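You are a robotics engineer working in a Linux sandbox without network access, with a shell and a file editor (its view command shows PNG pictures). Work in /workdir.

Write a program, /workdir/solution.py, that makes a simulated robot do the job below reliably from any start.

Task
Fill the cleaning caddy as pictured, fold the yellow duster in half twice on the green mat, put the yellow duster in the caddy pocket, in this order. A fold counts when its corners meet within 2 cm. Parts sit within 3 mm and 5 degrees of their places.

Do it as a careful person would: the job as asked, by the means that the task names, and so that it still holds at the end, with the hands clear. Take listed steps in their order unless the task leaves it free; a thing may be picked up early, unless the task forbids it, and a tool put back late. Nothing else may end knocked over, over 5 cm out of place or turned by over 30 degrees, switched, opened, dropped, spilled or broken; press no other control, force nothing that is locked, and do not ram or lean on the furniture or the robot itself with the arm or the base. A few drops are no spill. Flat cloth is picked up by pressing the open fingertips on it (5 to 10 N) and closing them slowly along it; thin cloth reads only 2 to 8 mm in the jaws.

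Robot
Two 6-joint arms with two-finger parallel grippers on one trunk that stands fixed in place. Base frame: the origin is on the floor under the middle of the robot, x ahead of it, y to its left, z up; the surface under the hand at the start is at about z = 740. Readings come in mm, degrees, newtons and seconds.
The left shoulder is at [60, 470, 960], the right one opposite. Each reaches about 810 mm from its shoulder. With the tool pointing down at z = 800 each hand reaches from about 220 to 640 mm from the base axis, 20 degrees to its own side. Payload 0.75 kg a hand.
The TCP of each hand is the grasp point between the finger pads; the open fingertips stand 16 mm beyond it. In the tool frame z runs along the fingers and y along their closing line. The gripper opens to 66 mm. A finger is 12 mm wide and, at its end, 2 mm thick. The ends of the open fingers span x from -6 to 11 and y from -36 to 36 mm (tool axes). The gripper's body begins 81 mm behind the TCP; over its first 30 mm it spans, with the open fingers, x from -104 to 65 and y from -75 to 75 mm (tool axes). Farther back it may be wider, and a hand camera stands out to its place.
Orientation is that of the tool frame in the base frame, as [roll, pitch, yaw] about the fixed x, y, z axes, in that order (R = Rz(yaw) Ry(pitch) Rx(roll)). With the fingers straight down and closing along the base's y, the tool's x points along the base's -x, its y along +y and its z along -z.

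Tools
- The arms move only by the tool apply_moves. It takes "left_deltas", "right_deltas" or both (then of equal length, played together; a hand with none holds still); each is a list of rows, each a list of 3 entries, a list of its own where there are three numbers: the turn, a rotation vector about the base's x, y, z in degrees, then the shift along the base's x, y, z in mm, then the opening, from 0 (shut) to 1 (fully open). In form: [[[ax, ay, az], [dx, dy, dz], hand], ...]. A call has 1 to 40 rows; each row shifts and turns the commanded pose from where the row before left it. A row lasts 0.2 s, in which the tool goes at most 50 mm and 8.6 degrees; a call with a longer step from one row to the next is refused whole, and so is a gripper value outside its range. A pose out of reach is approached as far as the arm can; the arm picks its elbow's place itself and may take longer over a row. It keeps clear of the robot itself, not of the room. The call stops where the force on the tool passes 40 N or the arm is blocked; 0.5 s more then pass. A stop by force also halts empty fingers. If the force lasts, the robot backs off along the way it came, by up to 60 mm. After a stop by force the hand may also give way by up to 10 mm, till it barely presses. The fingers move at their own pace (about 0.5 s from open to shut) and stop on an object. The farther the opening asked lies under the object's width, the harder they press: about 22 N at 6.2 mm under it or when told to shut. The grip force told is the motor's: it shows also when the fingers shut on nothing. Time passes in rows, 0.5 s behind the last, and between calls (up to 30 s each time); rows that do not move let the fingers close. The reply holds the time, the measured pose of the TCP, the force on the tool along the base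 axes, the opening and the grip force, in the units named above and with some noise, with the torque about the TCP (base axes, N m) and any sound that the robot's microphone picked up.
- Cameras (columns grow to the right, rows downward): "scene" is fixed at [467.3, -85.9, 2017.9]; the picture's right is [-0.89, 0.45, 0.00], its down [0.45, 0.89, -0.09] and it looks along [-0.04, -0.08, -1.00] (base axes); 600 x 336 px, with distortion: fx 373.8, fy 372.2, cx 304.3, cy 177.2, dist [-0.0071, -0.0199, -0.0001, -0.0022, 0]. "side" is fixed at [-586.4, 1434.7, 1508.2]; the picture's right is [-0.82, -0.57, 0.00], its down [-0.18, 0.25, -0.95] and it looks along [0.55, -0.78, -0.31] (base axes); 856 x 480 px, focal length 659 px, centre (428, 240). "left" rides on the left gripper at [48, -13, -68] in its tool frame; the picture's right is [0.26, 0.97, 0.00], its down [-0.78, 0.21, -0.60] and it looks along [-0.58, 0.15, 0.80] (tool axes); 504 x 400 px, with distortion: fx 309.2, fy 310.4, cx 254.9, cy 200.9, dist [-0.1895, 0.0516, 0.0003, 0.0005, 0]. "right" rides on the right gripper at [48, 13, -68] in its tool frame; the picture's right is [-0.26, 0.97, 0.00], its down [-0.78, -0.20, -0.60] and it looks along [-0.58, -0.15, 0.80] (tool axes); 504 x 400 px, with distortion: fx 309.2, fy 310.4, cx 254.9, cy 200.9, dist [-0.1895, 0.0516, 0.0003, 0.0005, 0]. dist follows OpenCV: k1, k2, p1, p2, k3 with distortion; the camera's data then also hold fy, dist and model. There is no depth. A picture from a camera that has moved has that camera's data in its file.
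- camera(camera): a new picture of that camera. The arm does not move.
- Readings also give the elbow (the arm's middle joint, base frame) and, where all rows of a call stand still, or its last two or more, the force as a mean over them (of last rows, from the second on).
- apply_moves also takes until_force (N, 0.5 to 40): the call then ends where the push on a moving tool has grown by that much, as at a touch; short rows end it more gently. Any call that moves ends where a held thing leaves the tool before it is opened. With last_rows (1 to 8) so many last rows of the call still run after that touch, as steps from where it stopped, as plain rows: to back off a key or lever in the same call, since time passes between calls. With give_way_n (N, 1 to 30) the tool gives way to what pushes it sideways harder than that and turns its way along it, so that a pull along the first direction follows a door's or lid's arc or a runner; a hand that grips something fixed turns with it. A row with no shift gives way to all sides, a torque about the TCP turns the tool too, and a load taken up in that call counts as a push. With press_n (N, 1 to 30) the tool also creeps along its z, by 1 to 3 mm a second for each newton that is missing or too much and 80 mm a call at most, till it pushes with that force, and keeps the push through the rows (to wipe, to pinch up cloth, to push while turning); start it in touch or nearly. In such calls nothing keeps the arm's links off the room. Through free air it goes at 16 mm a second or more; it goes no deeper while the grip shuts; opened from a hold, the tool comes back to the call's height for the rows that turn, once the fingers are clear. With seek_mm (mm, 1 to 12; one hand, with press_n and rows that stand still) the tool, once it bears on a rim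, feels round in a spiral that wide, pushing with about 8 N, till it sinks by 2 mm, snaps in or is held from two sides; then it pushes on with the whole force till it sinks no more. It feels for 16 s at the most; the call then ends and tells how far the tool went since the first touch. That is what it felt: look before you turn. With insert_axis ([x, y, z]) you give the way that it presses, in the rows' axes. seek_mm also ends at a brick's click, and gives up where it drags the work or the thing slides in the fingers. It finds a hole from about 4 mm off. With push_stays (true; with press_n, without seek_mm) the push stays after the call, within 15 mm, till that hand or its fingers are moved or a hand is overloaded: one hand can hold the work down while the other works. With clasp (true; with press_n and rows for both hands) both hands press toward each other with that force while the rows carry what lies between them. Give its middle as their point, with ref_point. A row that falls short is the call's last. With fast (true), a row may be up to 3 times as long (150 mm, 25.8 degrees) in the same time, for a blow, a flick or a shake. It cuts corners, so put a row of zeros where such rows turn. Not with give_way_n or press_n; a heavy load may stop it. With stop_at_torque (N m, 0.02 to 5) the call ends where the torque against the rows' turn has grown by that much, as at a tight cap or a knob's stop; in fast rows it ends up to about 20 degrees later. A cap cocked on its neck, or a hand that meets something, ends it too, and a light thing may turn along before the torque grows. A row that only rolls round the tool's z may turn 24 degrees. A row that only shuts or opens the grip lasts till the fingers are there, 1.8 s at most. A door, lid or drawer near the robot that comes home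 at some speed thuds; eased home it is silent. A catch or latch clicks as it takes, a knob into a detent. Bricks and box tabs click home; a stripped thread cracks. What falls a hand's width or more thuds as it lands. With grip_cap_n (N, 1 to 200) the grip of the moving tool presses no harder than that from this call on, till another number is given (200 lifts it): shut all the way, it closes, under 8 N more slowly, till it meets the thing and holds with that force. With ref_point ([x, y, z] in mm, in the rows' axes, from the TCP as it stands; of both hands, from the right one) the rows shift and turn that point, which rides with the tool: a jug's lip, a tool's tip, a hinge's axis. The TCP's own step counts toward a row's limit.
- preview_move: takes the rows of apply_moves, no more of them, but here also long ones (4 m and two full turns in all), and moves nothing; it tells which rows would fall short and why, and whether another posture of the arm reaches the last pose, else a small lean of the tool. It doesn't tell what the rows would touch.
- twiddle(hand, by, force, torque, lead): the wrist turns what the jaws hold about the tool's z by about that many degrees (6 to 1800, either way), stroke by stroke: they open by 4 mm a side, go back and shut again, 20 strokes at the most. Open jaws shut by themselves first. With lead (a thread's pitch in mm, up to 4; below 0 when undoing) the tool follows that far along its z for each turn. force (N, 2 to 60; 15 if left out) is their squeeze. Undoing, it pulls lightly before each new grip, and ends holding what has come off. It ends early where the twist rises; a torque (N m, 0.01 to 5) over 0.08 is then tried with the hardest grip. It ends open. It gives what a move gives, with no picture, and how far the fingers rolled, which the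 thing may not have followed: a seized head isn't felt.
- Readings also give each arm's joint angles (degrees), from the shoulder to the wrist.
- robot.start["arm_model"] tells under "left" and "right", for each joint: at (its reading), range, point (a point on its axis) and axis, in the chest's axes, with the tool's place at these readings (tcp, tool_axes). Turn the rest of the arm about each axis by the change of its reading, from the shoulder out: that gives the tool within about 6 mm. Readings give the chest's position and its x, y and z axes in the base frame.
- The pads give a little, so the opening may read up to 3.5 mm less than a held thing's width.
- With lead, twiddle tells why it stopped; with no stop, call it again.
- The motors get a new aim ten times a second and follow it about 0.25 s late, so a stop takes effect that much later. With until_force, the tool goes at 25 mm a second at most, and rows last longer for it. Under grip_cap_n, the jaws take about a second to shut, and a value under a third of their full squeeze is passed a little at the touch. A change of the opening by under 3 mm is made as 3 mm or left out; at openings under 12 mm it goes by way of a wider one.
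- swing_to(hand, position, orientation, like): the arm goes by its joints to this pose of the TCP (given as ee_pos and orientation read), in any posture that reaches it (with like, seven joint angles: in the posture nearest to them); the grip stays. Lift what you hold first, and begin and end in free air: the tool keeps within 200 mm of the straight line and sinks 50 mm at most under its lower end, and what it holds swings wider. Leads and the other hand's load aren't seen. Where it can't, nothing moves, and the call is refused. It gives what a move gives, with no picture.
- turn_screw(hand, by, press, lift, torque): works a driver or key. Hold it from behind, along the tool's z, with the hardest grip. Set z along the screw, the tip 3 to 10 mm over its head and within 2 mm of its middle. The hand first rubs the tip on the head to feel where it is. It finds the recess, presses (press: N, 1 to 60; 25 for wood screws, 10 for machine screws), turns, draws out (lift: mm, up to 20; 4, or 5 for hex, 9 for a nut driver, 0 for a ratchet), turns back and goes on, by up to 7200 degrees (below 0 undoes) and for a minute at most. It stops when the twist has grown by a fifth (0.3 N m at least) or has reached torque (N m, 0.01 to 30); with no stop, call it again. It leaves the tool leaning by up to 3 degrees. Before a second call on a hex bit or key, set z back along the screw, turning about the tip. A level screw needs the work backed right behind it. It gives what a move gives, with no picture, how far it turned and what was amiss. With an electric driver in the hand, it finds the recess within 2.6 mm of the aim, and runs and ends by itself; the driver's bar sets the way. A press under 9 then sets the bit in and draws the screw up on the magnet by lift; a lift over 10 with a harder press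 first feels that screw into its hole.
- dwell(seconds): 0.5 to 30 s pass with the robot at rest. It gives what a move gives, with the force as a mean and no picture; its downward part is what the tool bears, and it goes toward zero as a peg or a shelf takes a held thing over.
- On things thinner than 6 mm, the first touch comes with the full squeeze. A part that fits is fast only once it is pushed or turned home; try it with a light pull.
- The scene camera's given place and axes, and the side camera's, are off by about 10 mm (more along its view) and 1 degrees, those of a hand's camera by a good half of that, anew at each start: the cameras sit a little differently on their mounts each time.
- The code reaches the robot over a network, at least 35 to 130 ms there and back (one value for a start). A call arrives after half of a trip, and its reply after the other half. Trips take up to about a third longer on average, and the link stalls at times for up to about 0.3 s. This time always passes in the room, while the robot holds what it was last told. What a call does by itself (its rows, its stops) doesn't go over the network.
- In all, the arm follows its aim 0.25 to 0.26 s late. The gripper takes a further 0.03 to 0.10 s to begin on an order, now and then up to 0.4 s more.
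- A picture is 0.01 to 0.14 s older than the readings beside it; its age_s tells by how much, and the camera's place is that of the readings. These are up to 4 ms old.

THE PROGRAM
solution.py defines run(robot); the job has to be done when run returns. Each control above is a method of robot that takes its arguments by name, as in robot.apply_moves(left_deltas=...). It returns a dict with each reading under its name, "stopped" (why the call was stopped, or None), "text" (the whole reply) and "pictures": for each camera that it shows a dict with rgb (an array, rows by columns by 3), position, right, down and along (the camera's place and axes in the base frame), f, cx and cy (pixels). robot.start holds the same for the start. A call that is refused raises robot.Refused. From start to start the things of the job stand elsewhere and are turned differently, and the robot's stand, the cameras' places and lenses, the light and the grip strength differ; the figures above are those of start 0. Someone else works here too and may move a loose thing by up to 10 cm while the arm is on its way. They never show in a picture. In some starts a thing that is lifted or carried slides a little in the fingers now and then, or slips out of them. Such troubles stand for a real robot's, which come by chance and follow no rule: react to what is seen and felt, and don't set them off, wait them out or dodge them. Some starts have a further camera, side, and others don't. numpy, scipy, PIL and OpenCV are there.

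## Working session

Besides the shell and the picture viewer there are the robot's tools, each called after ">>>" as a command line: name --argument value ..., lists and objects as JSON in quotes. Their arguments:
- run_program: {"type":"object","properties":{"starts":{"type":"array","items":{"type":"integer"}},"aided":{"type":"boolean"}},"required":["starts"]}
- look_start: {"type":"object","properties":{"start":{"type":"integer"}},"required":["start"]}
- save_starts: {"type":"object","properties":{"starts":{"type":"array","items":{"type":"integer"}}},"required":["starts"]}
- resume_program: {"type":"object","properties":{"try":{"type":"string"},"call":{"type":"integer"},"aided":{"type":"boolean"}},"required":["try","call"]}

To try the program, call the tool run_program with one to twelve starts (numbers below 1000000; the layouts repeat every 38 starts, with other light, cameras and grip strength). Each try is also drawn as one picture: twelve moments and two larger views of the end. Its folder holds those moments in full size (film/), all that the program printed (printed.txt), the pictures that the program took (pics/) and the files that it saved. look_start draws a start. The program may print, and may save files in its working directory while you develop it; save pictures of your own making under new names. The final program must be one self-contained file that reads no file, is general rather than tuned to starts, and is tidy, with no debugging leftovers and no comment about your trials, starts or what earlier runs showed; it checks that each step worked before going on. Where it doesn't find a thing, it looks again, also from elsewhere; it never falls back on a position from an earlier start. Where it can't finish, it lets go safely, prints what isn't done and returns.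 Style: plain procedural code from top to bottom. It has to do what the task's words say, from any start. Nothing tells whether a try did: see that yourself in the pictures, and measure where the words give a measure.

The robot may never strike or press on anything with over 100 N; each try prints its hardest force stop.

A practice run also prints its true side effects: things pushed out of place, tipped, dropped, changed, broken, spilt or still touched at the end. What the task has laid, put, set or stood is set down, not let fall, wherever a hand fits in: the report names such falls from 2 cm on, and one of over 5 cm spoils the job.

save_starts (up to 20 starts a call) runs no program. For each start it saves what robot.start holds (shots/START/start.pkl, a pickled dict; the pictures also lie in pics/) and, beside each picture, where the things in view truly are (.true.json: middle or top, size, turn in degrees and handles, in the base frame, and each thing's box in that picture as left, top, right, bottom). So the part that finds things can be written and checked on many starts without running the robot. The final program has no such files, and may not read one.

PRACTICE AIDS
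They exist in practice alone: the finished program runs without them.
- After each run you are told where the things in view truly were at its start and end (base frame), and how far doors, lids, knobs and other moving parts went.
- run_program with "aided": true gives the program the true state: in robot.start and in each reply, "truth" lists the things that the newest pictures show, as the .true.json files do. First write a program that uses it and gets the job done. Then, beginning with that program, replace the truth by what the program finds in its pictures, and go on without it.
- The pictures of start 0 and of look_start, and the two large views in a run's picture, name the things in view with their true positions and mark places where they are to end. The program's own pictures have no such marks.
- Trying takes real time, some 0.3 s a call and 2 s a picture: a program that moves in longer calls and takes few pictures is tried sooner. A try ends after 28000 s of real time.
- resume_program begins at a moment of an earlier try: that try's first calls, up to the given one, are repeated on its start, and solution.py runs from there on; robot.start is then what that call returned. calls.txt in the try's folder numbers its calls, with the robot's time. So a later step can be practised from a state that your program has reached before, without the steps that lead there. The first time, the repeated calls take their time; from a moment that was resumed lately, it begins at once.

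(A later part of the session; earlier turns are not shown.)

```bash
cd /workdir && cat src/p2_calib.py src/p3_room.py src/p5_caddy.py
```

```text
# ---------------------------------------------------------------- the mat, and calibrating the arms on it

MAT_HALF, MAT_TOP = np.array([180., 190.]), TABLE + 2
MAT_COLOUR = np.array([.59, 1., .70])


def ratios(rgb):
    return (rgb[..., 0] + 1) / (rgb[..., 1] + 1), (rgb[..., 2] + 1) / (rgb[..., 1] + 1)


def is_mat(rgb):
    red, blue = ratios(rgb)
    return (red > .35) & (red < .8) & (blue > .5) & (blue < .9) & (rgb[..., 1] > 35)


def is_duster(rgb):
    red, blue = ratios(rgb)
    return (red > 1.05) & (red < 1.6) & (blue < .42) & (rgb[..., 0] > 60)


def is_wood(rgb):
    red, blue = ratios(rgb)
    return (red > 1.1) & (red < 1.5) & (blue > .45) & (blue < .82) & (rgb[..., 0] > 60)


def ground(low, high, step, z):
    """A level grid of points."""
    x, y = np.meshgrid(np.arange(low[0], high[0], step), np.arange(low[1], high[1], step), indexing='ij')
    return np.stack([x, y, np.full_like(x, z, dtype=float)], -1)


def find_mat(views):
    """The mat's middle and turn (x, y, angle), to a centimetre or two, or None."""
    grid = ground((100, -600), (900, 500), 5., MAT_TOP)
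    votes = np.zeros(grid.shape[:2], np.float32)
    for view in views:
        rgb = sample(view['rgb'], project(view, grid))
        votes += 1. * (is_mat(rgb) | is_duster(rgb)) - is_wood(rgb)
    votes = np.sign(votes)
    around = ground((-300, -300), (301, 301), 5., 0)
    best = (0, None)
    for angle in range(-30, 31, 3):
        outside = np.max(np.abs(around @ rot_z(angle))[..., :2] - MAT_HALF, -1)
        kernel = (1. * (outside < 0) - ((outside > 0) & (outside < 35))).astype(np.float32)
        score = cv2.filter2D(votes, -1, kernel, borderType=cv2.BORDER_CONSTANT) / np.sum(outside < 0)
        if score.max() > max(best[0], .7):
            best = (score.max(), np.r_[grid[np.unravel_index(score.argmax(), score.shape)][:2], angle])
    return best[1]


def mat_outline(view):
    """Rays to where the mat meets the table in a picture, and rays to points just outside these."""
    rgb = view['rgb']
    green = rgb[..., 1] - rgb[..., 0]
    mask = cv2.morphologyEx(is_mat(rgb).astype(np.uint8), cv2.MORPH_OPEN, np.ones((3, 3)))
    contours = cv2.findContours(mask, cv2.RETR_LIST, cv2.CHAIN_APPROX_NONE)[0]
    pixels = np.concatenate([np.ones((1, 2))] + [c[::3, 0] for c in contours if len(c) > 60])
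    smooth = cv2.GaussianBlur(green, (0, 0), 2)
    out = -unit(sample(np.dstack([cv2.Sobel(smooth, -1, 1, 0), cv2.Sobel(smooth, -1, 0, 1)]), pixels))
    across = np.arange(-4, 5.1, .5)
    colours = sample(rgb, pixels[:, None] + out[:, None] * across[:, None])
    good = is_mat(colours[:, 1]) & is_mat(colours[:, 3]) & is_wood(colours[:, -1]) & is_wood(colours[:, -3])
    profile = colours[..., 1] - colours[..., 0]
    share = (profile - profile[:, -2:-1]) / np.maximum(profile[:, 1:2] - profile[:, -2:-1], 1)
    pixels = pixels + out * (across[0] - .25 + .5 * np.clip(share, 0, 1).sum(1))[:, None]
    return rays(view, pixels)[good], rays(view, pixels + out)[good]


def mat_misfit(p, R, outline, mat, sides=None):
    """How far, as an angle seen from a camera, the outline lies from the mat's sides; and which sides these are."""
    frame, middle = rot_z(mat[2]), np.r_[mat[:2], 0]
    normals = np.array([[1., 0], [0, 1], [-1, 0], [0, -1]])
    p, R = (p - middle) @ frame, frame.T @ R
    points = on_level(p, outline[0] @ R.T, MAT_TOP)
    if sides is None:
        outward = on_level(p, outline[1] @ R.T, MAT_TOP) - points
        beyond = points[:, :2] @ normals.T - np.tile(MAT_HALF, 2)
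        sides = np.argmin(np.abs(beyond) + 300 * (unit(outward[:, :2]) @ normals.T < .3), 1)
    half = MAT_HALF[sides % 2]
    sees_flank = normals[sides] @ p[:2] > half
    points = on_level(p, outline[0] @ R.T, np.where(sees_flank, TABLE, MAT_TOP))
    return (np.sum(points[:, :2] * normals[sides], 1) - half) / norm(points - p), sides


def calibrate(bot, views, mat):
    """Fit both arms' joint and camera errors, and the mat's place, to the mat's outline in the hands' pictures."""
    outlines = [mat_outline(view) for view in views]
    spread = np.r_[ERROR_SPREAD, ERROR_SPREAD, 50, 50, 5]
    prior = np.r_[0 * ERROR_SPREAD, 0 * ERROR_SPREAD, mat]
    x = np.r_[bot['left']['errors'], bot['right']['errors'], mat]

    def misfits(x, sides):
        found = []
        for view, outline, side in zip(views, outlines, sides):
            errors = x[:-3].reshape(2, -1)[HANDS.index(view['camera'])]
            found.append(mat_misfit(*camera_pose(view['camera'], view['read'], errors), outline, x[-3:], side))
        return np.concatenate([f[0] for f in found]) * 310, [f[1] for f in found]

    for tolerance in (20, 15, 10, 7, 5, 3, 2, 1.5, 1, 1, .7, .7, .7):
        sides = misfits(x, [None] * len(views))[1]
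        x = refine(lambda x: misfits(x, sides)[0], x, prior, spread, tolerance, 1.)
    (bot['left']['errors'], bot['right']['errors']), bot['mat'] = x[:-3].reshape(2, -1), x[-3:]
    for view in views:
        place_camera(view, bot[view['camera']]['errors'])
    return np.abs(misfits(x, sides)[0])


def balance_colours(bot, views):
    """Take each camera's colour cast off its pictures, these and all later ones, going by the mat's green."""
    for camera in {view['camera'] for view in views}:
        mine = [view for view in views if view['camera'] == camera]
        green = np.concatenate([view['rgb'][is_mat(view['rgb'])] for view in mine])
        gains = np.float32(MAT_COLOUR / np.median(green / green[:, 1:2], 0))
        bot['gains'][camera] = bot['gains'].get(camera, 1) * gains
        for view in mine:
            view['rgb'] *= gains


def align_scene_camera(bot, view):
    """Correct the scene camera's given pose so that it sees the mat where the hands found it."""
    outline, x, spread = mat_outline(view), np.zeros(6), np.array([10., 10, 15, 1, 1, 1])

    def misfits(x, sides=None):
        return mat_misfit(view['p'] + x[:3], turn(x[3:]) @ view['R'], outline, bot['mat'], sides)

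    for tolerance in (20, 10, 5, 3, 2, 1, .7, .5, .5):
        sides = misfits(x)[1]
        x = refine(lambda x: misfits(x, sides)[0] * view['f'][0], x, np.zeros(6), spread, tolerance, .7)
    bot['scene'] = view['p'], view['R'] = view['p'] + x[:3], turn(x[3:]) @ view['R']


# ---------------------------------------------------------------- keeping clear of things

def box_points(low, high, spacing):
    axes = [np.linspace(a, b, int(np.ceil((b - a) / spacing)) + 1) for a, b in zip(low, high)]
    points = np.stack(np.meshgrid(*axes), -1).reshape(-1, 3)
    return points[np.any((points == low) | (points == high), 1)]


def finger_points(gap):
    """Points on both fingers, in the tool frame."""
    back = np.array([0., 6, 12, 20, 28, 37, 46, 56, 66, 80])
    low, high = np.maximum(-3.5 - .3 * back, -24), np.minimum(8.5 + .3 * back, 30)
    return np.concatenate([(low + (high - low) * along, side * (gap / 2 + out * (2 + .28 * back)), 16 - back)
                           for side in (-1, 1) for out in (0, 1) for along in (0, .5, 1)], 1).T


def body_points(hand):
    """Points on the gripper's rail, motor and cameras and on the wrist, in the tool frame."""
    camera = CAMERA_AT[hand] + [4, 0, -6]
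    return np.concatenate([box_points([-20, -75, -108], [20, 75, -81], 15), box_points(camera - 14, camera + 14, 14),
                           box_points([-104, -24, -140], [-50, 24, -88], 18),
                           box_points([-30, -32, -230], [30, 32, -110], 32)])


BODY = {hand: body_points(hand) for hand in HANDS}


def solid(centre, half, R=np.eye(3), is_round=False):
    return {'centre': np.array(centre, float), 'half': np.array(half, float), 'R': R, 'round': is_round}


def distance_to(solids, points):
    """How far each point is from the nearest of these boxes and cylinders."""
    flat = np.ascontiguousarray(points.reshape(-1, 3).T)
    least = np.full(flat.shape[1], np.inf)
    for s in solids:
        over = np.abs(s['R'].T @ flat - (s['centre'] @ s['R'])[:, None])
        if s['round']:
            over[0] = np.sqrt(over[0] ** 2 + over[1] ** 2)
        over -= s['half'][:, None]
        least = np.minimum(least, np.sqrt(np.sum(np.maximum(over, 0) ** 2, 0)) + np.minimum(over.max(0), 0))
    return least.reshape(points.shape[:-1])


def furniture(bot):
    """The table, the robot's own stand, the leaflet behind the mat, and the synthesizer's end of the table."""
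    foot, frame = bot['leaflet']
    return [solid([500, 0, TABLE - 500], [2000, 2000, 500]), solid([0, 0, 640], [192, 800, 200]),
            solid(foot + frame @ [146, 0, 96], [84, 212, 153], frame @ rot_y(30)),
            solid(foot + frame @ [20, 1000, 0], [260, 290, 80], frame)]


def clearance(hand, p, R, gap, solids, load=()):
    points = np.concatenate([finger_points(gap), BODY[hand], np.reshape(load, (-1, 3))])
    return distance_to(solids, p + points @ R.T).min()


def path_clearance(hand, path, gap, solids, load=()):
    points = np.concatenate([finger_points(gap), BODY[hand], np.reshape(load, (-1, 3))])
    return distance_to(solids, np.array([p + points @ R.T for p, R in (forward(hand, q) for q in path)])).min()


def raised(hand, p, R, z):
    """The pose lifted to a height, and drawn towards the shoulder as far as the arm's reach demands."""
    p = at_height(p, max(p[2], z))
    for _ in range(40):
        if inverse(hand, p, R)[2] >= JOINT_LOW[2] - 1:
            break
        p = p + 5 * unit(at_height(SHOULDER[hand], p[2]) - p)
    return p, R


def route(bot, hand, p, R, solids, margin=20., pace=28.):
    """Joint angles that take a hand to a pose: directly if the way is free, else up, over and down."""
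    here, goal, gap, load = pose(bot, hand), (p, R), bot[hand]['gap'], bot[hand]['load']
    margin = min(margin, *(clearance(hand, *end, gap, solids, load) - 1.5 for end in (here, goal)))
    best = (-np.inf, None)
    for z, back in ((0, 0), (880, 0), (920, 0), (960, 0), (1000, 0), (1000, 70), (1060, 70), (1060, 160)):
        first, last = (raised(hand, end[0] + back * unit(at_height(SHOULDER[hand] - end[0], 0)), end[1], z)
                       for end in (here, goal))
        path = arc(hand, inverse(hand, *first), inverse(hand, *last), pace)
        if z:
            path = line(hand, here, first, pace) + path + line(hand, last, goal, pace)
        free = path_clearance(hand, path, gap, solids, load)
        if free > best[0]:
            best = (free, path)
        if free >= margin:
            break
    return best[1]


def unexplored(bot):
    """What the hands keep clear of while they don't know yet what stands on the table."""
    return furniture(bot) + [solid([500, 0, TABLE], [2000, 2000, 115])]


def parking_pose(hand):
    """A pose at a hand's own side, out of the other hand's way and out of the scene camera's view."""
    return SHOULDER[hand] + [210, -SENSE[hand] * 150, 60], tool_frame(-SENSE[hand] * 35)


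def park(bot, hands, solids):
    follow(bot, {hand: route(bot, hand, *parking_pose(hand), solids) for hand in hands})


def viewpoint(hand, target, distance, R):
    """The pose with this turn of the tool at which its camera sees the target just above the open fingertips."""
    return target - R @ (CAMERA_AT[hand] + distance * turn(CAMERA_TURN[hand]) @ unit(np.array([0, -.2, 1]))), R


def viewpoints(hand, target, distances, solids, steepness=.7, count=600, margin=25):
    """Poses within reach and clear of things from which a hand's camera looks down on the target."""
    rng, found = np.random.default_rng(0), []
    for _ in range(count):
        towards = heading(target - SHOULDER[hand]) + rng.uniform(-50, 50)
        R = tool_frame(towards, rng.uniform(-30, 60), rng.uniform(-170, 170))
        p, R = viewpoint(hand, target, rng.uniform(*distances), R)
        if (-unit(target - p - R @ CAMERA_AT[hand])[2] > steepness and joint_room(hand, p, R) > 5
                and clearance(hand, p, R, FULL_OPENING, solids) > margin):
            found.append((p, R))
    return found


def most_varied(hand, poses, count):
    """So many of the poses, as different in their joint angles as can be, in an order that is short to travel."""
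    q = np.array([inverse(hand, *candidate) for candidate in poses]) / [25, 25, 35, 40, 30, 80]
    chosen = [int(np.argmin(q[:, 5]))]
    while len(chosen) < min(count, len(poses)):
        chosen.append(int(np.argmax(norm(q[:, None] - q[chosen]).min(1))))
    return [poses[i] for i in sorted(chosen, key=lambda i: q[i, 5])]


def look_from(bot, hand, p, R, solids):
    path = route(bot, hand, p, R, solids)
    follow(bot, {hand: path + path[-1:] * 2}, {hand: [bot[hand]['grip']]})
    return look(bot, hand)


# ---------------------------------------------------------------- the caddy and its leaflet

# The caddy's frame has its origin in the middle of its top, and y runs from the pocket to the holes.
CADDY_HALF, CADDY_HEIGHT, HOLE_DEPTH, HOLE_PLAY = np.array([100., 173.5]), 26., 20., .75
POCKET, POCKET_HALF = np.array([0., -73.5, -HOLE_DEPTH]), 94.


def hole_half(part):
    return HOLE_PLAY + np.array(part['foot'])


def seat(caddy, name):
    """The pose of a part that stands in its hole."""
    return caddy[0] + caddy[1] @ [*PARTS[name]['place'], -HOLE_DEPTH], caddy[1]


def caddy_solids(caddy):
    p, R = caddy
    return [solid(p + R @ [x, y, -13], [dx, dy, 13], R)
            for x, y, dx, dy in ((0, 97, 100, 76.5), (-97, 0, 3, 173.5), (97, 0, 3, 173.5), (0, -170.5, 100, 3))]


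def caddy_edges(eye, filled):
    """The rims of the empty holes, the colour tags, and those sides of the top whose flank an eye doesn't see."""
    edges = [edge for edge in rectangle(0, 0, 0, CADDY_HALF, 8) if np.cross(edge[1][0], UP) @ (eye - edge[0][0]) < 0]
    for name, part in PARTS.items():
        (x, y), half = part['place'], hole_half(part)
        edges += rectangle(x, y - half[1] - 4.5, 0, (7.1, 2.6), 3.5)
        if name not in filled and 'size' in part:
            edges += rectangle(x, y, 0, half, 5)
        elif name not in filled:
            points, along = ring(half[0], 0, 24)
            edges.append((points + [x, y, 0], along))
    return joined(edges)


def search_caddy(view, filled):
    """The score, up to 1, and the pose of what looks most like the caddy: dark wood with darker holes and a word."""
    grid = ground((100, -950), (1000, 250), 5., TABLE + CADDY_HEIGHT)
    pixels = project(view, grid)
    seen, rgb = sample(unhidden(view), pixels), sample(view['rgb'], pixels)
    light = np.log(rgb.sum(-1) + 30)
    nearby = cv2.GaussianBlur(seen * light, (0, 0), 8) / (cv2.GaussianBlur(seen, (0, 0), 8) + 1e-6)
    light = np.where(seen > .9, light, nearby)
    wooden = np.clip(cv2.blur(seen * (rgb[..., 0] > 1.35 * rgb[..., 2]) * ~is_duster(rgb), (40, 40)) * 1.5, 0, 1)
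    around = ground((-220, -220), (221, 221), 5., 0)
    best = (0, None)
    for angle in range(0, 360, 5):
        local = (around @ rot_z(angle))[..., :2]
        outside = np.max(np.abs(local) - CADDY_HALF, -1)
        word = np.max(np.abs(local - POCKET[:2]) - [56, 10], -1)
        contrasts = [((outside > 5) & (outside < 22), (outside > -16) & (outside < 0), .4),
                     (word < 0, (word > 10) & (word < 30), .3)]
        holes = [norm(local - part['place']) - hole_half(part)[0]
                 for name, part in PARTS.items() if name not in filled and 'profile' in part]
        if len(holes) > 2:
            holes = np.min(holes, 0)
            contrasts.append(((holes > 2) & (holes < 8), holes < 0, .3))
        scores = [np.tanh(cv2.filter2D(light, -1, np.float32(bright / bright.sum() - dark / dark.sum())) / full)
                  for bright, dark, full in contrasts]
        score = wooden * (np.mean(scores, 0) + np.min(scores, 0)) / 2
        if score.max() > best[0]:
            best = (score.max(), (grid[np.unravel_index(score.argmax(), score.shape)], rot_z(angle)))
    return best


def fit_caddy(views, caddy, filled, solids=(), spread=(10, 10, 1, .2, .2, 3), reaches=(10, 7, 5, 3, 2)):
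    return fit_pose(views, lambda eye: caddy_edges(eye, filled), *caddy, np.array(spread, float), reaches, solids)


def behind_mat(mat):
    """Roughly the pose of the middle of the leaflet's foot."""
    return at_height(mat, TABLE) + rot_z(mat[2]) @ [187, 0, 0], rot_z(mat[2])


def fit_leaflet(views, leaflet):
    corners = [(0, -210, 7), (0, 210, 7), (149, 210, 265), (149, -210, 265)]
    edges = joined([segment(corners[i - 1], corners[i], 8) for i in range(4)])
    return fit_pose(views, lambda eye: edges, *leaflet, np.array([6, 15, 0, 0, 0, 1.5]), (18, 12, 8, 4, 2))[:2]
```

```bash
cd /workdir && cat src/p4_parts.py src/p6_plan.py
```

```text
# ---------------------------------------------------------------- the parts, and finding them

# A colour is the middle and the tolerance of log(red / green), log(blue / green) and log(brightness).
COLOURS = {'red': ((1.2, -.25, -.2), (.35, .25, .7)), 'blue': ((-.33, .57, -.4), (.25, .27, .7)),
           'teal': ((-.92, -.12, -.35), (.3, .14, .7)), 'green': ((-.66, -.78, -.55), (.3, .22, .6)),
           'purple': ((.6, .58, -.45), (.27, .32, .7)), 'orange': ((.68, -1.08, .05), (.22, .32, .55)),
           'brown': ((.52, -.68, -.55), (.13, .18, .4)), 'bristle': ((.25, -.28, -.95), (.14, .17, .4)),
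           'black': ((.05, -.02, -1.55), (.22, .25, .5)), 'white': ((.07, -.12, .05), (.11, .15, .55))}

# In the leaflet's order. A round part has a profile of (height, radius, colour from there up), a box a size.
# Its place is in the caddy's frame, and hold gives the heights at which to grip it.
PARTS = {
    'key polish bottle': {'place': (-19, 145.5), 'foot': (20, 20), 'hold': (42, 54), 'width': 40, 'profile': [
        (0, 19, 'white'), (3.7, 20.1, 'blue'), (65.5, 20.3, 'white'), (71.6, 20, 'white'), (74.4, 16.5, 'white'),
        (79.7, 10.9, 'blue'), (95.7, 10.9, None)]},
    'contact spray can': {'place': (-72, 145.5), 'foot': (17.5, 17.5), 'hold': (44, 70, 97), 'width': 35, 'profile': [
        (0, 17.7, 'red'), (79.3, 17.9, None), (104.8, 17.4, None)]},
    'key brush': {'place': (76, 145.5), 'foot': (12, 12), 'hold': (74, 80), 'width': 27, 'profile': [
        (0, 11.9, 'brown'), (42, 11.9, 'brown'), (45.6, 10.1, None), (59.4, 9.7, 'bristle'), (86.2, 13.6, 'bristle'),
        (91.9, 8, None)]},
    'swab tube': {'place': (31, 145.5), 'foot': (15, 15), 'hold': (42, 59, 76), 'width': 30, 'profile': [
        (0, 15.3, 'teal'), (84.7, 15, None)]},
    'fader grease pot': {'place': (-16, 87.5), 'foot': (21.5, 21.5), 'hold': (22, 38, 42), 'width': 43, 'profile': [
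        (0, 21.8, 'purple'), (45.3, 21.6, None)]},
    'head cleaner bottle': {'place': (-74, 89.5), 'foot': (13.5, 13.5), 'hold': (24, 38, 42), 'width': 27, 'profile': [
        (0, 12.1, 'white'), (5, 13.6, 'green'), (40.1, 13.7, 'white'), (45.8, 13.5, 'white'), (50.3, 11.5, 'white'),
        (54.5, 7.9, 'green'), (69.9, 7.8, None)]},
    'dust blower': {'place': (56, 89.5), 'foot': (17.5, 17.5), 'hold': (42, 48), 'width': 44, 'soft': True, 'profile': [
        (0, 17.1, 'black'), (20.3, 17.5, 'black'), (31.5, 21.2, 'black'), (45, 22, 'black'), (55.6, 21.2, 'black'),
        (63.4, 14.7, 'black'), (73.4, 6.1, 'white'), (107.9, 2.1, None)]},
    'screen wipes pack': {'place': (60, 40.5), 'foot': (25, 10), 'hold': (28, 40, 52), 'width': 20, 'size': (50, 20, 60),
                          'colour': 'orange'},
    'cleaning cassette box': {'place': (-40, 39.5), 'foot': (51, 7), 'hold': (30, 42, 58), 'width': 14, 'size': (102, 14, 66),
                              'colour': 'white'},
}


def height_of(part):
    return part['size'][2] if 'size' in part else part['profile'][-1][0]


def part_solids(name, p, R):
    """A part with the middle of its foot at p, as boxes and cylinders."""
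    part = PARTS[name]
    if 'size' in part:
        return [solid(p + R[:, 2] * part['size'][2] / 2, np.array(part['size']) / 2, R)]
    return [solid(p + R[:, 2] * (low[0] + high[0]) / 2, [max(low[1], high[1]), np.inf, (high[0] - low[0]) / 2], R, True)
            for low, high in zip(part['profile'], part['profile'][1:])]


def depth_in(part, points):
    """Roughly how deep points in a part's own frame lie inside it."""
    z = points[..., 2]
    if 'size' in part:
        sideways = np.min(np.array(part['size'][:2]) / 2 - np.abs(points[..., :2]), -1)
    else:
        heights, radii, _ = zip(*part['profile'])
        sideways = np.interp(z, heights, radii) - norm(points[..., :2])
    return np.minimum(sideways, np.minimum(z, height_of(part) - z))


def ring(radius, z, count):
    angles = np.arange(count) * 2 * np.pi / count
    out = np.c_[np.cos(angles), np.sin(angles), 0 * angles]
    return out * radius + UP * z, np.cross(UP, out)


def segment(a, b, spacing):
    a, b = np.array(a, float), np.array(b, float)
    count = max(1, int(norm(b - a) / spacing))
    return a + (b - a) * (np.arange(count)[:, None] + .5) / count, np.tile(unit(b - a), (count, 1))


def rectangle(x, y, z, half, spacing):
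    corners = [(x + a * half[0], y + b * half[1], z) for a, b in ((-1, -1), (1, -1), (1, 1), (-1, 1))]
    return [segment(corners[i - 1], corners[i], spacing) for i in range(4)]


def joined(edges):
    return np.concatenate([e[0] for e in edges]), np.concatenate([e[1] for e in edges])


def part_edges(part, eye):
    """Points on the edges that a part shows to an eye, and the edges' directions there, all in its own frame."""
    if 'size' in part:
        half, height = np.array(part['size'][:2]) / 2, part['size'][2]
        edges = rectangle(0, 0, 0, half, 4) + rectangle(0, 0, height, half, 3)
        edges += [segment([*half * (a, b), 0], [*half * (a, b), height], 3) for a in (-1, 1) for b in (-1, 1)]
    else:
        profile = part['profile']
        edges = [ring(r, z, int(2 * r) + 4) for i, (z, r, colour) in enumerate(profile)
                 if i in (0, len(profile) - 1) or colour != profile[i - 1][2]]
        for (z0, r0, _), (z1, r1, _) in zip(profile, profile[1:]):
            grazing = (r0 + (r1 - r0) / (z1 - z0) * (eye[2] - z0)) / norm(eye[:2])
            for side in (-1, 1) if abs(grazing) < 1 else ():
                out = rot_z(heading(eye) + side * np.degrees(np.arccos(grazing)))[:, 0]
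                edges.append(segment(out * r0 + UP * z0, out * r1 + UP * z1, 3))
    points, along = joined(edges)
    sight = points[:, None] + unit(eye - points)[:, None] * np.arange(1.5, 80, 2.5)[:, None]
    shown = depth_in(part, sight).max(1) < .15
    return points[shown], along[shown]


def part_patches(part, eye):
    """Points on a part that face an eye, their colours, and points just beside it, all in its own frame."""
    height = height_of(part)
    if 'size' in part:
        size = np.array(part['size'])
        points = box_points([-.85, -.7, .1], [.85, .7, .92], .55) * size * [.5, .5, 1]
        colours = [part['colour']] * len(points)
    else:
        points, colours, last = [], [], None
        for (z0, r0, colour), (z1, r1, _) in zip(part['profile'], part['profile'][1:]):
            last = colour
            for t in (np.arange(max(1, (z1 - z0) // 10)) + .5) / max(1, (z1 - z0) // 10) if colour else ():
                for angle in (-50, 0, 50):
                    points.append(rot_z(heading(eye) + angle) @ [r0 + (r1 - r0) * t, 0, z0 + (z1 - z0) * t])
                    colours.append(colour)
        top = ring(.6 * part['profile'][-1][1], height, 5)[0] if last and eye[2] > height else []
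        points, colours = np.reshape(points + list(top), (-1, 3)), colours + [last] * len(top)
        sight = points[:, None] + unit(eye - points)[:, None] * np.arange(2, 80, 3)[:, None]
        shown = depth_in(part, sight).max(1) < .3
        points, colours = points[shown], [c for c, s in zip(colours, shown) if s]
    rim, along = (a[::3] for a in part_edges(part, eye))
    towards = unit(eye - rim)
    beside = np.concatenate([rim + side * 5 * unit(np.cross(along, towards)) for side in (-1, 1)])
    sight = beside[:, None] + unit(eye - beside)[:, None] * np.arange(-110, 110, 3)[:, None]
    return points, colours, beside[depth_in(part, sight).max(1) < -2.5]


def meets_fingers(eye, reaches, gap, margin):
    """Whether lines of sight, from an eye in the tool frame and this far, pass through the fingers."""
    hit = np.zeros(len(reaches), bool)
    for side in (-1, 1):
        planes = np.array([[0, 0, 1, 16], [-1, 0, .29, 6.5], [1, 0, .33, 12.5],
                           [0, -side, 0, -1.5 - gap / 2], [0, side, .3, gap / 2 + 6]])
        rate, room = reaches @ planes[:, :3].T, planes[:, 3] + margin - planes[:, :3] @ eye
        crossing = room / np.where(np.abs(rate) < 1e-9, 1e-9, rate)
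        hit |= np.where(rate < 0, crossing, 0).max(1) < np.where(rate >= 0, np.minimum(crossing, 1), 1).min(1)
    return hit


def unhidden(view):
    """1 where a picture shows the room, 0 where it shows the camera's own fingers."""
    if 'open' not in view:
        height, width = view['rgb'].shape[:2]
        view['open'] = np.ones((height, width), np.float32)
        if view['camera'] in HANDS:
            pixels = ground((1.5, 1.5), (width, height), 4, 0).transpose(1, 0, 2)[..., :2]
            eye, axes = view['mount']
            free = ~meets_fingers(eye, 300 * rays(view, pixels) @ axes.T, view['gap'], 2.5)
            view['open'] = cv2.resize(cv2.erode(np.float32(free).reshape(pixels.shape[:2]), np.ones((3, 3))), (width, height))
    return view['open']


def likeness(view, colour):
    """How well each pixel of a picture matches a colour, from 0 to 1."""
    if colour not in view:
        rgb = view['rgb'] + 6
        features = np.log(np.dstack([rgb[..., 0] / rgb[..., 1], rgb[..., 2] / rgb[..., 1], rgb.max(-1) / 156]))
        middle, tolerance = COLOURS[colour]
        view[colour] = (unhidden(view) / (1 + norm((features - middle) / tolerance / 1.25) ** 4)).astype(np.float32)
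    return view[colour]


def part_score(name, views, places, R):
    """How well pictures show a part turned by R at each of these places: about 0 for not at all, 1 for perfectly."""
    total, weight = np.zeros(len(places)), np.zeros(len(places))
    for view in views:
        points, colours, beside = part_patches(PARTS[name], (view['p'] - places.mean(0)) @ R)
        if not len(points) or not len(beside):
            continue
        pixels = project(view, places[:, None] + points @ R.T)
        around = project(view, places[:, None] + beside @ R.T)
        seen = sample(unhidden(view), pixels).mean(1)
        for colour in set(colours):
            mine = np.array(colours) == colour
            total += sample(likeness(view, colour), pixels[:, mine]).sum(1) / len(points)
            total -= seen * mine.mean() * sample(likeness(view, colour), around).mean(1)
        weight += seen
    return total / (weight + .3)


def part_points(name):
    """Points all over a part, in its own frame."""
    part = PARTS[name]
    if 'size' in part:
        return box_points([-.5, -.5, 0], [.5, .5, 1], .25) * part['size']
    heights, radii, _ = zip(*part['profile'])
    return np.concatenate([ring(np.interp(z, heights, radii), z, 12)[0] for z in np.linspace(0, heights[-1], 8)])


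def lift_of(name, R):
    """How high the middle of a part's foot is when the part, turned by R, rests on the ground."""
    return -np.min(part_points(name) @ R[2])


def standing_turns(name):
    return [rot_z(angle) for angle in (range(0, 180, 10) if 'size' in PARTS[name] else [0])]


def lying_turns(name):
    sides = (0, 90) if 'size' in PARTS[name] else [0]
    return [rot_z(angle) @ rot_y(90) @ rot_z(side) for side in sides for angle in range(0, 360, 15)]


def search_part(name, views, grid, turns):
    """The score and pose of the best match for a part whose middle is over one of these points on the ground."""
    part, best = PARTS[name], (0, None, None)
    colour = part.get('colour') or next(c for _, _, c in part['profile'] if c != 'white')
    for R in turns:
        places = grid + UP * lift_of(name, R) - R[:, 2] * [1, 1, 0] * height_of(part) / 2
        core = places + R[:, 2] * min(30, .6 * height_of(part))
        hint = sum(sample(cv2.blur(likeness(view, colour), (5, 5)), project(view, core)) for view in views)
        likely = np.flatnonzero(hint > max(.1, .35 * hint.max()))
        cells = np.floor(places[likely, :2] / 80) @ [1, 1000]
        for cell in np.unique(cells):
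            group = places[likely[cells == cell]]
            scores = part_score(name, views, group, R)
            if scores.max() > best[0]:
                best = (scores.max(), group[scores.argmax()], R)
    return best


def measure_edges(view, points, along, reach, solids):
    """For points on a thing's edges: the pixel of the nearest clear edge, the normal there, and if there is one."""
    pixels = project(view, points)
    normals = unit(project(view, points + .3 * along) - pixels)[:, ::-1] * [1, -1]
    across = np.arange(-reach - 1.5, reach + 1.51, .5)
    lines = pixels[:, None] + normals[:, None] * across[:, None]
    colours = np.sqrt(sample(view['rgb'], lines))
    contrast, across = norm(colours[:, 4:] - colours[:, :-4]), across[2:-2]
    peak = np.argmax(contrast * (1 - .4 * (across / (reach + .5)) ** 2), 1)
    inner = np.clip(peak, 1, len(across) - 2)
    before, top, after = (contrast[np.arange(len(points)), inner + i] for i in (-1, 0, 1))
    offset = across[inner] + np.clip(.25 * (before - after) / np.minimum(before - 2 * top + after, -1e-6), -.6, .6)
    sight = points[:, None] + unit(view['p'] - points)[:, None] * np.arange(6, 170, 7)[:, None]
    visible = (sample(unhidden(view), lines).min(1) > .9) & (distance_to(solids, sight).min(1) > 3)
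    return pixels + normals * offset[:, None], normals, visible & (peak == inner) & (top > .35), visible


def fit_pose(views, edges_for, p, R, spread, reaches, solids=()):
    """Move a pose until a thing's edges lie on the pictures' edges.

    The spread says how far it may shift along, and turn about, the base's axes. Also gives the number of
    points that are in sight and the share of them that found their edge.
    """
    x, spread = np.zeros(6), np.maximum(spread, 1e-3)
    for reach in reaches:
        now, turned, found, in_sight = p + x[:3], turn(x[3:]) @ R, [], 0
        for view in views:
            points, along = edges_for((view['p'] - now) @ turned)
            pixels, normals, good, visible = measure_edges(view, now + points @ turned.T, along @ turned.T, reach, solids)
            found.append((view, points[good], pixels[good], normals[good]))
            in_sight += visible.sum()

        def misfit(x):
            return np.concatenate([np.sum((project(view, p + x[:3] + points @ (turn(x[3:]) @ R).T) - pixels) * normals, 1)
                                   for view, points, pixels, normals in found])

        for tolerance in (reach / 2, reach / 3, reach / 4):
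            x = refine(misfit, x, np.zeros(6), spread, tolerance, 1.5)
    return p + x[:3], turn(x[3:]) @ R, in_sight, np.sum(np.abs(misfit(x)) < 1.2) / max(in_sight, 1)


def fit_part(name, views, p, R, solids, spread, reaches=(12, 8, 5, 3, 2)):
    return fit_pose(views, lambda eye: part_edges(PARTS[name], eye), p, R, np.array(spread, float), reaches, solids)


# ---------------------------------------------------------------- choosing how to hold a part

PAD = np.array([2.5, 0., 0.])
ROOM_TO_GRIP, ROOM_TO_LET_GO, MIN_STRAIN = 18., 8., .6
CLOTH_TOP, CLOTH_COST = MAT_TOP + 2, 1.5


def obstacles(bot, but=None):
    parts = [s for name, where in bot['parts'].items() if name != but for s in part_solids(name, *where)]
    return furniture(bot) + caddy_solids(bot['caddy']) + parts


@cache
def grips_on(name):
    """Ways to hold a part: the tool's pose in the part's frame, the width between the pads, and a cost.

    A box is best held near the end that faces the hand's camera. Taken askew, it turns as the pads close.
    """
    part, found = PARTS[name], []
    length, width = part['size'][:2] if 'size' in part else (0, part['width'])
    best = min(0, 25 - length / 2)
    sides = [(0, width, offset, abs(offset - best) / 12) for offset in {best, 0, min(0, 14 - length / 2), -best}]
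    sides += [(0, width, min(0, 14 - length / 2) - 8, 3.5)]
    if 'size' in part:
        sides += [(skew, width, best, abs(skew) / 4) for skew in (-35, -20, 20, 35)]
        sides += [(90, length, 0, 1)] * (length < FULL_OPENING - 10)
    for towards, width, offset, extra in sides:
        for tilt in (-30, -15, 0, 10, 20, 30, 40, 46, 51, 55, 59, 64, 90):
            for height in part['hold']:
                R = tool_frame(towards, tilt)
                p = np.array([offset, 0, height]) - R @ PAD
                if distance_to(part_solids(name, np.zeros(3), np.eye(3)), p + BODY['right'] @ R.T).min() > 7:
                    found.append({'at': (p, R), 'width': width, 'cost': extra + (tilt / 35) ** 2 + (tilt < 0) + height / 80,
                                  'gap': min(width + ROOM_TO_GRIP + abs(wrap(towards, 90)) / 2, FULL_OPENING)})
    return sorted(found, key=lambda grip: grip['cost'])


def spins_of(name):
    """The turns about its own axis that leave a part as it is."""
    return [(np.zeros(3), rot_z(angle)) for angle in range(0, 360, 180 if 'size' in PARTS[name] else 15)]


def strain(hand, p, R):
    """A cost for the posture at a pose and just above it; infinite where the arm can't take them."""
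    room = min(joint_room(hand, p, R), joint_room(hand, p + 30 * UP, R) + 2)
    if room < 2:
        return np.inf
    q = inverse(hand, p, R)
    return 8 / room + (q[3] / 70) ** 2 + (q[5] / 170) ** 2


def crowding(hand, p, R, gap, solids):
    """A cost for how near the hand passes to things on its way straight down to a pose."""
    points = np.concatenate([finger_points(gap), BODY[hand]]) @ R.T
    near = [s for s in solids if distance_to([s], p) < 280]
    free = distance_to(near, np.array([raised(hand, p, R, p[2] + rise)[0] + points for rise in (0, 25, 55)])).min()
    return np.inf if free < 1.5 else 8 / min(free, 20) - .4


def best_reach(hand, name, where, at, gap, solids):
    """The lowest cost of holding a part at a pose, with the tool at a pose in its frame; and the tool's pose for that."""
    poses = [compose(compose(where, spin), at) for spin in spins_of(name)]
    best = (np.inf, None)
    for cost, i in sorted((strain(hand, *candidate), i) for i, candidate in enumerate(poses)):
        if cost >= best[0]:
            break
        cost += crowding(hand, *poses[i], gap, solids)
        if cost < best[0]:
            best = (cost, poses[i])
    return best


def plan_carry(bot, hand, name, start, ends, known):
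    """The cheapest way for a hand to carry a part to one of these (cost, pose) ends: cost, grip, tool's pose, end.

    The costs of letting go at the ends are kept in a dict, for other calls with the same hand and ends.
    """
    solids, best = obstacles(bot, name), (np.inf, None, None, None)
    for i, grip in enumerate(grips_on(name)):
        if grip['cost'] + ends[0][0] + MIN_STRAIN >= best[0]:
            break
        cost, tool = best_reach(hand, name, start, grip['at'], grip['gap'], solids)
        for j, (extra, end) in enumerate(ends):
            so_far = grip['cost'] + cost + extra
            if so_far < best[0] and (i, j) not in known:
                known[i, j] = best_reach(hand, name, end, grip['at'], grip['width'] + ROOM_TO_LET_GO, solids)[0]
            if so_far < best[0] and so_far + known[i, j] < best[0]:
                best = (so_far + known[i, j], grip, tool, end)
    return best


def find_ground(bot, view):
    """Points between the arms, each with its height and the radius of the even surface around it."""
    grid = ground(bot['mat'][:2] - [215, 400], bot['mat'][:2] + [180, 400], 4., MAT_TOP)
    rgb, radius = sample(view['rgb'], project(view, grid)), np.zeros(grid.shape[:2])
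    on_mat = np.max(np.abs((grid - at_height(bot['mat'], 0)) @ rot_z(bot['mat'][2]))[..., :2] - MAT_HALF, -1) < 0
    cloth = cv2.morphologyEx(np.uint8(is_duster(rgb)), cv2.MORPH_CLOSE, np.ones((7, 7))) > 0
    for z, even in ((TABLE, ~on_mat & ~cloth), (MAT_TOP, on_mat & ~cloth), (CLOTH_TOP, cloth)):
        grid[even, 2] = z
        radius += 4 * cv2.distanceTransform(np.pad(np.uint8(even), 1), cv2.DIST_L2, 5)[1:-1, 1:-1]
    bot['ground'] = grid[::3, ::3].reshape(-1, 3), radius[::3, ::3].ravel()


def meeting_places(bot, name, lying):
    """Free poses for a part within both arms' reach, each with the cost of taking it on from there to its hole."""
    part, (points, radius) = PARTS[name], bot['ground']
    size = height_of(part) / 2 if lying else max(part['foot'])
    free = distance_to(obstacles(bot, name)[1:], points + 20 * UP) - size
    far = np.max([norm((points - SHOULDER[hand])[:, :2]) for hand in HANDS], 0)
    rank = np.where((radius > size + 7) & (free > 35), np.maximum(far, 570) - np.minimum(free, 90), np.inf)
    rank += CLOTH_COST * 50 * (points[:, 2] > MAT_TOP)
    ends, known = [], {}
    while len(ends) < 8 and np.isfinite(rank.min()):
        p = points[rank.argmin()]
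        rank[norm(points - p) < 45] = np.inf
        for angle in (0, 45, 90, 135) if 'size' in part or lying else [0]:
            R = rot_z(angle + 150) @ rot_y(90) @ rot_z(90) if lying else rot_z(angle)
            where = (p + UP * lift_of(name, R) - R[:, 2] * [1, 1, 0] * height_of(part) / 2, R)
            cost = plan_carry(bot, 'right', name, where, [(0, seat(bot['caddy'], name))], known)[0]
            ends.append((min(cost, 30) + CLOTH_COST * (p[2] > MAT_TOP), where))
    return sorted(ends, key=lambda end: end[0])
```

```bash
cd /workdir && cat src/p7_find.py e2.py; cat t_s.py t_m.py t_z.py
```

```text
# ---------------------------------------------------------------- looking for things

def middle_of(name, where):
    return where[0] + where[1][:, 2] * height_of(PARTS[name]) / 2


def is_standing(where):
    return where[1][2, 2] > .7


def other_parts(bot, name):
    return [s for other, where in bot['parts'].items() if other != name for s in part_solids(other, *where)]


def travel(bot, hand, goal, solids, gap=None, rest=0):
    """Take a hand to a pose by a free way, set its opening on the way, and let it rest for some rows."""
    path = route(bot, hand, *goal, solids)
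    follow(bot, {hand: path + path[-1:] * rest}, None if gap is None else {hand: [min(gap / FULL_OPENING, 1)]})


def make_way(bot, hand, solids):
    """Park the other hand, unless it is parked."""
    other = HANDS[hand == 'left']
    if norm(pose(bot, other)[0] - parking_pose(other)[0]) > 50:
        park(bot, [other], solids)


def inspect(bot, hand, target, R, distance, solids, blockers=()):
    """A picture of a target, with the tool turned about like R, from a pose that is safe and has it in sight."""
    options = sorted((abs(lean) / 15 + abs(swing) / 25 + 6 * (farther - 1), lean, swing, farther)
                     for lean in range(-48, 49, 12) for swing in range(-60, 61, 20) for farther in (1, 1.2, 1.45, 1.8))
    best = (-np.inf, None)
    for _, lean, swing, farther in options:
        p, turned = viewpoint(hand, target, distance * farther, rot_z(swing) @ R @ rot_y(lean))
        eye = p + turned @ CAMERA_AT[hand]
        if joint_room(hand, p, turned) > 3 and unit(eye - target)[2] > .55:
            sight = np.linspace(target - 15 * UP, eye, 20)[2:]
            free = clearance(hand, p, turned, FULL_OPENING, solids)
            merit = min(free, distance_to(blockers, sight).min() + 5) if free > 10 else -np.inf
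            best = max(best, (merit, (p, turned)), key=lambda option: option[0])
            if merit > 20:
                break
    if best[1] is None:
        raise Trouble('there is no place to look from')
    make_way(bot, hand, solids)
    travel(bot, hand, best[1], solids, gap=FULL_OPENING, rest=2)
    return look(bot, hand)


def facing(hand, target, tilt=0., roll=0.):
    return tool_frame(heading(target - SHOULDER[hand]), tilt, roll)


def on_ground(bot, points):
    """These points at the height of what lies under them: the table, the mat, the duster or the caddy."""
    known = bot['ground'][0]
    distance, nearest = cKDTree(known[:, :2]).query(points[:, :2])
    z = np.where(distance < 15, known[nearest, 2], TABLE)
    local = ((points - bot['caddy'][0]) @ bot['caddy'][1])[:, :2]
    z[np.all(np.abs(local) < CADDY_HALF, 1)] = TABLE + CADDY_HEIGHT
    z[np.all(np.abs(local - POCKET[:2]) < POCKET_HALF, 1)] = TABLE + CADDY_HEIGHT + POCKET[2]
    return np.c_[points[:, :2], z]


def pin_down(bot, name, views, where):
    """How well pictures bear out a part at rest near a rough pose, from 0 to 1, and its exact pose."""
    p, R = where
    p = at_height(p, on_ground(bot, middle_of(name, where)[None])[0, 2] + lift_of(name, R))
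    spread = [8, 8, .5, .7, .7, 10 * ('size' in PARTS[name])] if is_standing(where) else [8, 8, 1.5, 2, 2, 10]
    p, R, in_sight, share = fit_part(name, views, p, R, other_parts(bot, name), spread)
    score = part_score(name, views, p[None], R)[0]
    say('   pin', name, p, 'n %d share %.2f score %.2f' % (in_sight, share, score), truth_off(bot, name, middle_of(name, (p, R))))  # DEV
    return share * (in_sight > 20 and score > .15), (p, R)


def seek_part(bot, name, views, low, high, turns):
    """Search pictures for a part in an area, and note its pose if it is there."""
    score, p, R = search_part(name, views, on_ground(bot, ground(low, high, 5., 0).reshape(-1, 3)), turns)
    share, where = pin_down(bot, name, views, (p, R)) if score > .15 else (0, None)
    if share > .55:
        bot['parts'][name] = where
    return share > .55


def survey(bot):
    """Look over the left part of the table, from more and more places, until all parts are found."""
    solids, views = unexplored(bot), []
    low, high = bot['mat'][:2] + [-260, -200], bot['mat'][:2] + [400, 660]
    for spots in (((-110, 400), (-110, 230), (30, 270), (190, 300), (170, 420), (20, 420)),
                  ((240, 280), (50, 150), (-100, 60), (50, 530))):
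        for spot in spots:
            target = at_height(bot['mat'][:2] + spot, TABLE + 40)
            views.append(inspect(bot, 'left', target, facing('left', target), 330, solids))
        for name in PARTS:
            if name not in bot['parts']:
                seek_part(bot, name, views, low, high, standing_turns(name))
        if len(bot['parts']) == len(PARTS):
            return


def find_again(bot, name):
    """Look for a part, standing or lying, all over the table, beginning where it was last."""
    last = bot['last seen'].get(name, bot['mat'] + [0, 300, 0])
    spots = ground((330, -720), (700, 560), 140., TABLE + 20).reshape(-1, 3)
    spots = [at_height(last, TABLE + 20)] + sorted(spots, key=lambda spot: norm((spot - last)[:2]))
    solids = obstacles(bot) + unexplored(bot)
    for spot in spots:
        hand = HANDS[int(spot[1] < -40)]
        try:
            views = [inspect(bot, hand, spot, facing(hand, spot, 0, roll), 300, solids) for roll in (-40, 40)]
        except Trouble:
            continue
        for turns in (standing_turns(name) + lying_turns(name), standing_turns(name)):
            if seek_part(bot, name, views, spot[:2] - 150, spot[:2] + 150, turns):
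                return
    raise Trouble(f'the {name} cannot be found')


def note_caddy(bot, caddy):
    bot['caddy'] = caddy
    bot['parts'].update({name: seat(caddy, name) for name in bot['filled']})


def find_caddy(bot):
    """Find the caddy in the scene camera's picture, and with an empty right hand take a closer look."""
    park(bot, HANDS, unexplored(bot))
    scene = look(bot, 'scene')
    score, caddy = search_caddy(scene, bot['filled'])
    if score < .3:
        raise Trouble('the caddy cannot be found')
    caddy = fit_caddy([scene], caddy, bot['filled'], reaches=(3, 2))[:2]
    say('caddy score %.2f' % score, caddy[0], truth_off(bot, 'cleaning caddy', caddy[0]))  # DEV
    if not bot['right']['holds']:
        target = caddy[0] + caddy[1] @ [0, 95, 0]
        views = [inspect(bot, 'right', target, facing('right', target, 10, roll), 250, unexplored(bot)) for roll in (-50, 50)]
        blockers = [s for name in bot['filled'] for s in part_solids(name, *seat(caddy, name))]
        *caddy, in_sight, share = fit_caddy(views, caddy, bot['filled'], blockers)
        say('caddy', caddy[0], in_sight, share, truth_off(bot, 'cleaning caddy', caddy[0]))  # DEV
    note_caddy(bot, tuple(caddy))


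def check_caddy(bot, view):
    """Update the caddy's pose from the right hand's picture; false if that shows the caddy to be elsewhere."""
    name, best = bot['right']['holds'], (0, None)
    blockers = other_parts(bot, name) + (part_solids(name, *compose(pose(bot, 'right'), bot['right']['held'])) if name else [])
    for reaches in ((6, 4, 3, 2), (16, 11, 7, 4, 3, 2)):
        p, R, in_sight, share = fit_caddy([view], bot['caddy'], bot['filled'], blockers, (3, 3, .7, .1, .1, .7), reaches)
        say('   caddy', p - bot['caddy'][0], 'n %d share %.2f' % (in_sight, share))  # DEV
        if in_sight < 25:
            return True
        best = max(best, (share, (p, R)), key=lambda fit: fit[0])
        if share > .8:
            break
    if best[0] > .55:
        note_caddy(bot, best[1])
    return best[0] > .55


def get_bearings(bot):
    """Calibrate the arms and the cameras, and find the mat, the leaflet, the caddy and the parts."""
    bot.update({'leaflet': behind_mat(np.array([400., 0, 0])), 'parts': {}, 'filled': [], 'last seen': {}})
    park(bot, HANDS, unexplored(bot))
    TAG[0] = 'scene'  # DEV
    scene = look(bot, 'scene')
    bot['mat'] = find_mat([scene])
    bot['leaflet'], views = behind_mat(bot['mat']), []
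    TAG[0] = 'mat'  # DEV
    for hand in HANDS:
        target = at_height(bot['mat'], MAT_TOP) + [-30, -SENSE[hand] * 50, 0]
        for p, R in most_varied(hand, viewpoints(hand, target, (300, 460), unexplored(bot), .75), 10):
            views.append(look_from(bot, hand, p, R, unexplored(bot)))
        park(bot, [hand], unexplored(bot))
    balance_colours(bot, views + [scene])
    misfit = calibrate(bot, views, bot['mat'])
    align_scene_camera(bot, scene)
    find_ground(bot, scene)
    bot['leaflet'] = fit_leaflet(views + [scene], fit_leaflet([scene], behind_mat(bot['mat'])))
    say('cal %.2f' % np.median(misfit), bot['mat'], 'leaflet', bot['leaflet'][0])  # DEV
    TAG[0] = 'caddy'  # DEV
    find_caddy(bot)
    TAG[0] = 'survey'  # DEV
    survey(bot)
def experiment(bot):
    get_bearings(bot)
    for name in PARTS:
        if not stow(bot, name):
            print('FAILED', name); break
    park(bot, HANDS, obstacles(bot))
    look(bot, 'scene')
    print('calls', bot['robot'].n)
import sys,re
run=sys.argv[1]; keys=sys.argv[2].split(',')
for s in sys.argv[3:]:
    o=s+':'
    for l in open(f'runs/{run}_start{s}/say.txt'):
        m=re.match(r'\[\d+ \d+s\] (\S+) (.*)',l)
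        if m and m[1] in keys:
            t=re.sub(r' +',' ',m[2]).replace('. ',' ').replace('.]',']').replace('[ ','[')
            o+=('\n   ' if len(t)>60 else ' | ')+m[1]+' '+t
    print(o)
"""t_m.py out cols scale run:n1,n2.. : montage of logged pictures (n<0 counts from the end; 'a' all after tag)"""
from dev import *
out,cols,scale=sys.argv[1],int(sys.argv[2]),float(sys.argv[3]); ims=[];lab=[]
for a in sys.argv[4:]:
    run,ns=a.split(':'); L=[e for e in pickle.load(open(f'runs/{run}/log.pkl','rb')) if e['call']=='camera']
    if ns[0].isalpha(): E=[e for e in L if e['tag'].startswith(ns) and e['kw']['camera']!='scene']
    else: E=[L[int(n)] if int(n)<0 else [e for e in L if e['n']==int(n)][0] for n in ns.split(',')]
    for e in E:
        c=e['kw']['camera']; ims.append(e['reply']['pictures'][c]['rgb'][...,::-1].copy()); lab.append(f"{run[4:]} {e['n']} {c}")
mont(ims,cols,out,scale,lab)
"""t_z.py out cols half_mm run:n:corner ... zoomed crops around a true corner"""
from dev import *
out,cols,half=sys.argv[1],int(sys.argv[2]),float(sys.argv[3]); ims=[];lab=[]; C={}
for a in sys.argv[4:]:
    run,ns,k=a.split(':')
    if run not in C: C[run]=views9(run)
    for n in ns.split(','):
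        v=C[run][int(n)] if int(n)<0 else [v for v in C[run] if v['n']==int(n)][0]
        T={}
        for w in C[run]:
            if w['n']<=v['n']: T.update(w['truth'])
        cs=np.array([to_cal(v['bot'],T,c) for c in T['yellow duster']['own_corners']]); c=cs[int(k)]
        u=project(v,c); r=half*310/norm(c-v['p']); s=200/r
        M=np.array([[s,0,200-s*u[0]],[0,s,200-s*u[1]]]); im=cv2.warpAffine(bgr(v),M,(400,400),flags=cv2.INTER_CUBIC)
        im=np.uint8(np.clip(im*1.25,0,255))
        for i,q in enumerate(project(v,cs)): cv2.circle(im,tuple(int(x) for x in np.clip(M@np.r_[q,1],-999,999)),3,[(255,0,0),(255,255,0),(255,0,255),(255,255,255)][i],-1)
        ims.append(im); lab.append(f"{run[9:]} {v['n']} {v['camera']} z{c[2]:.0f}")
mont(ims,cols,out,1,lab)
```

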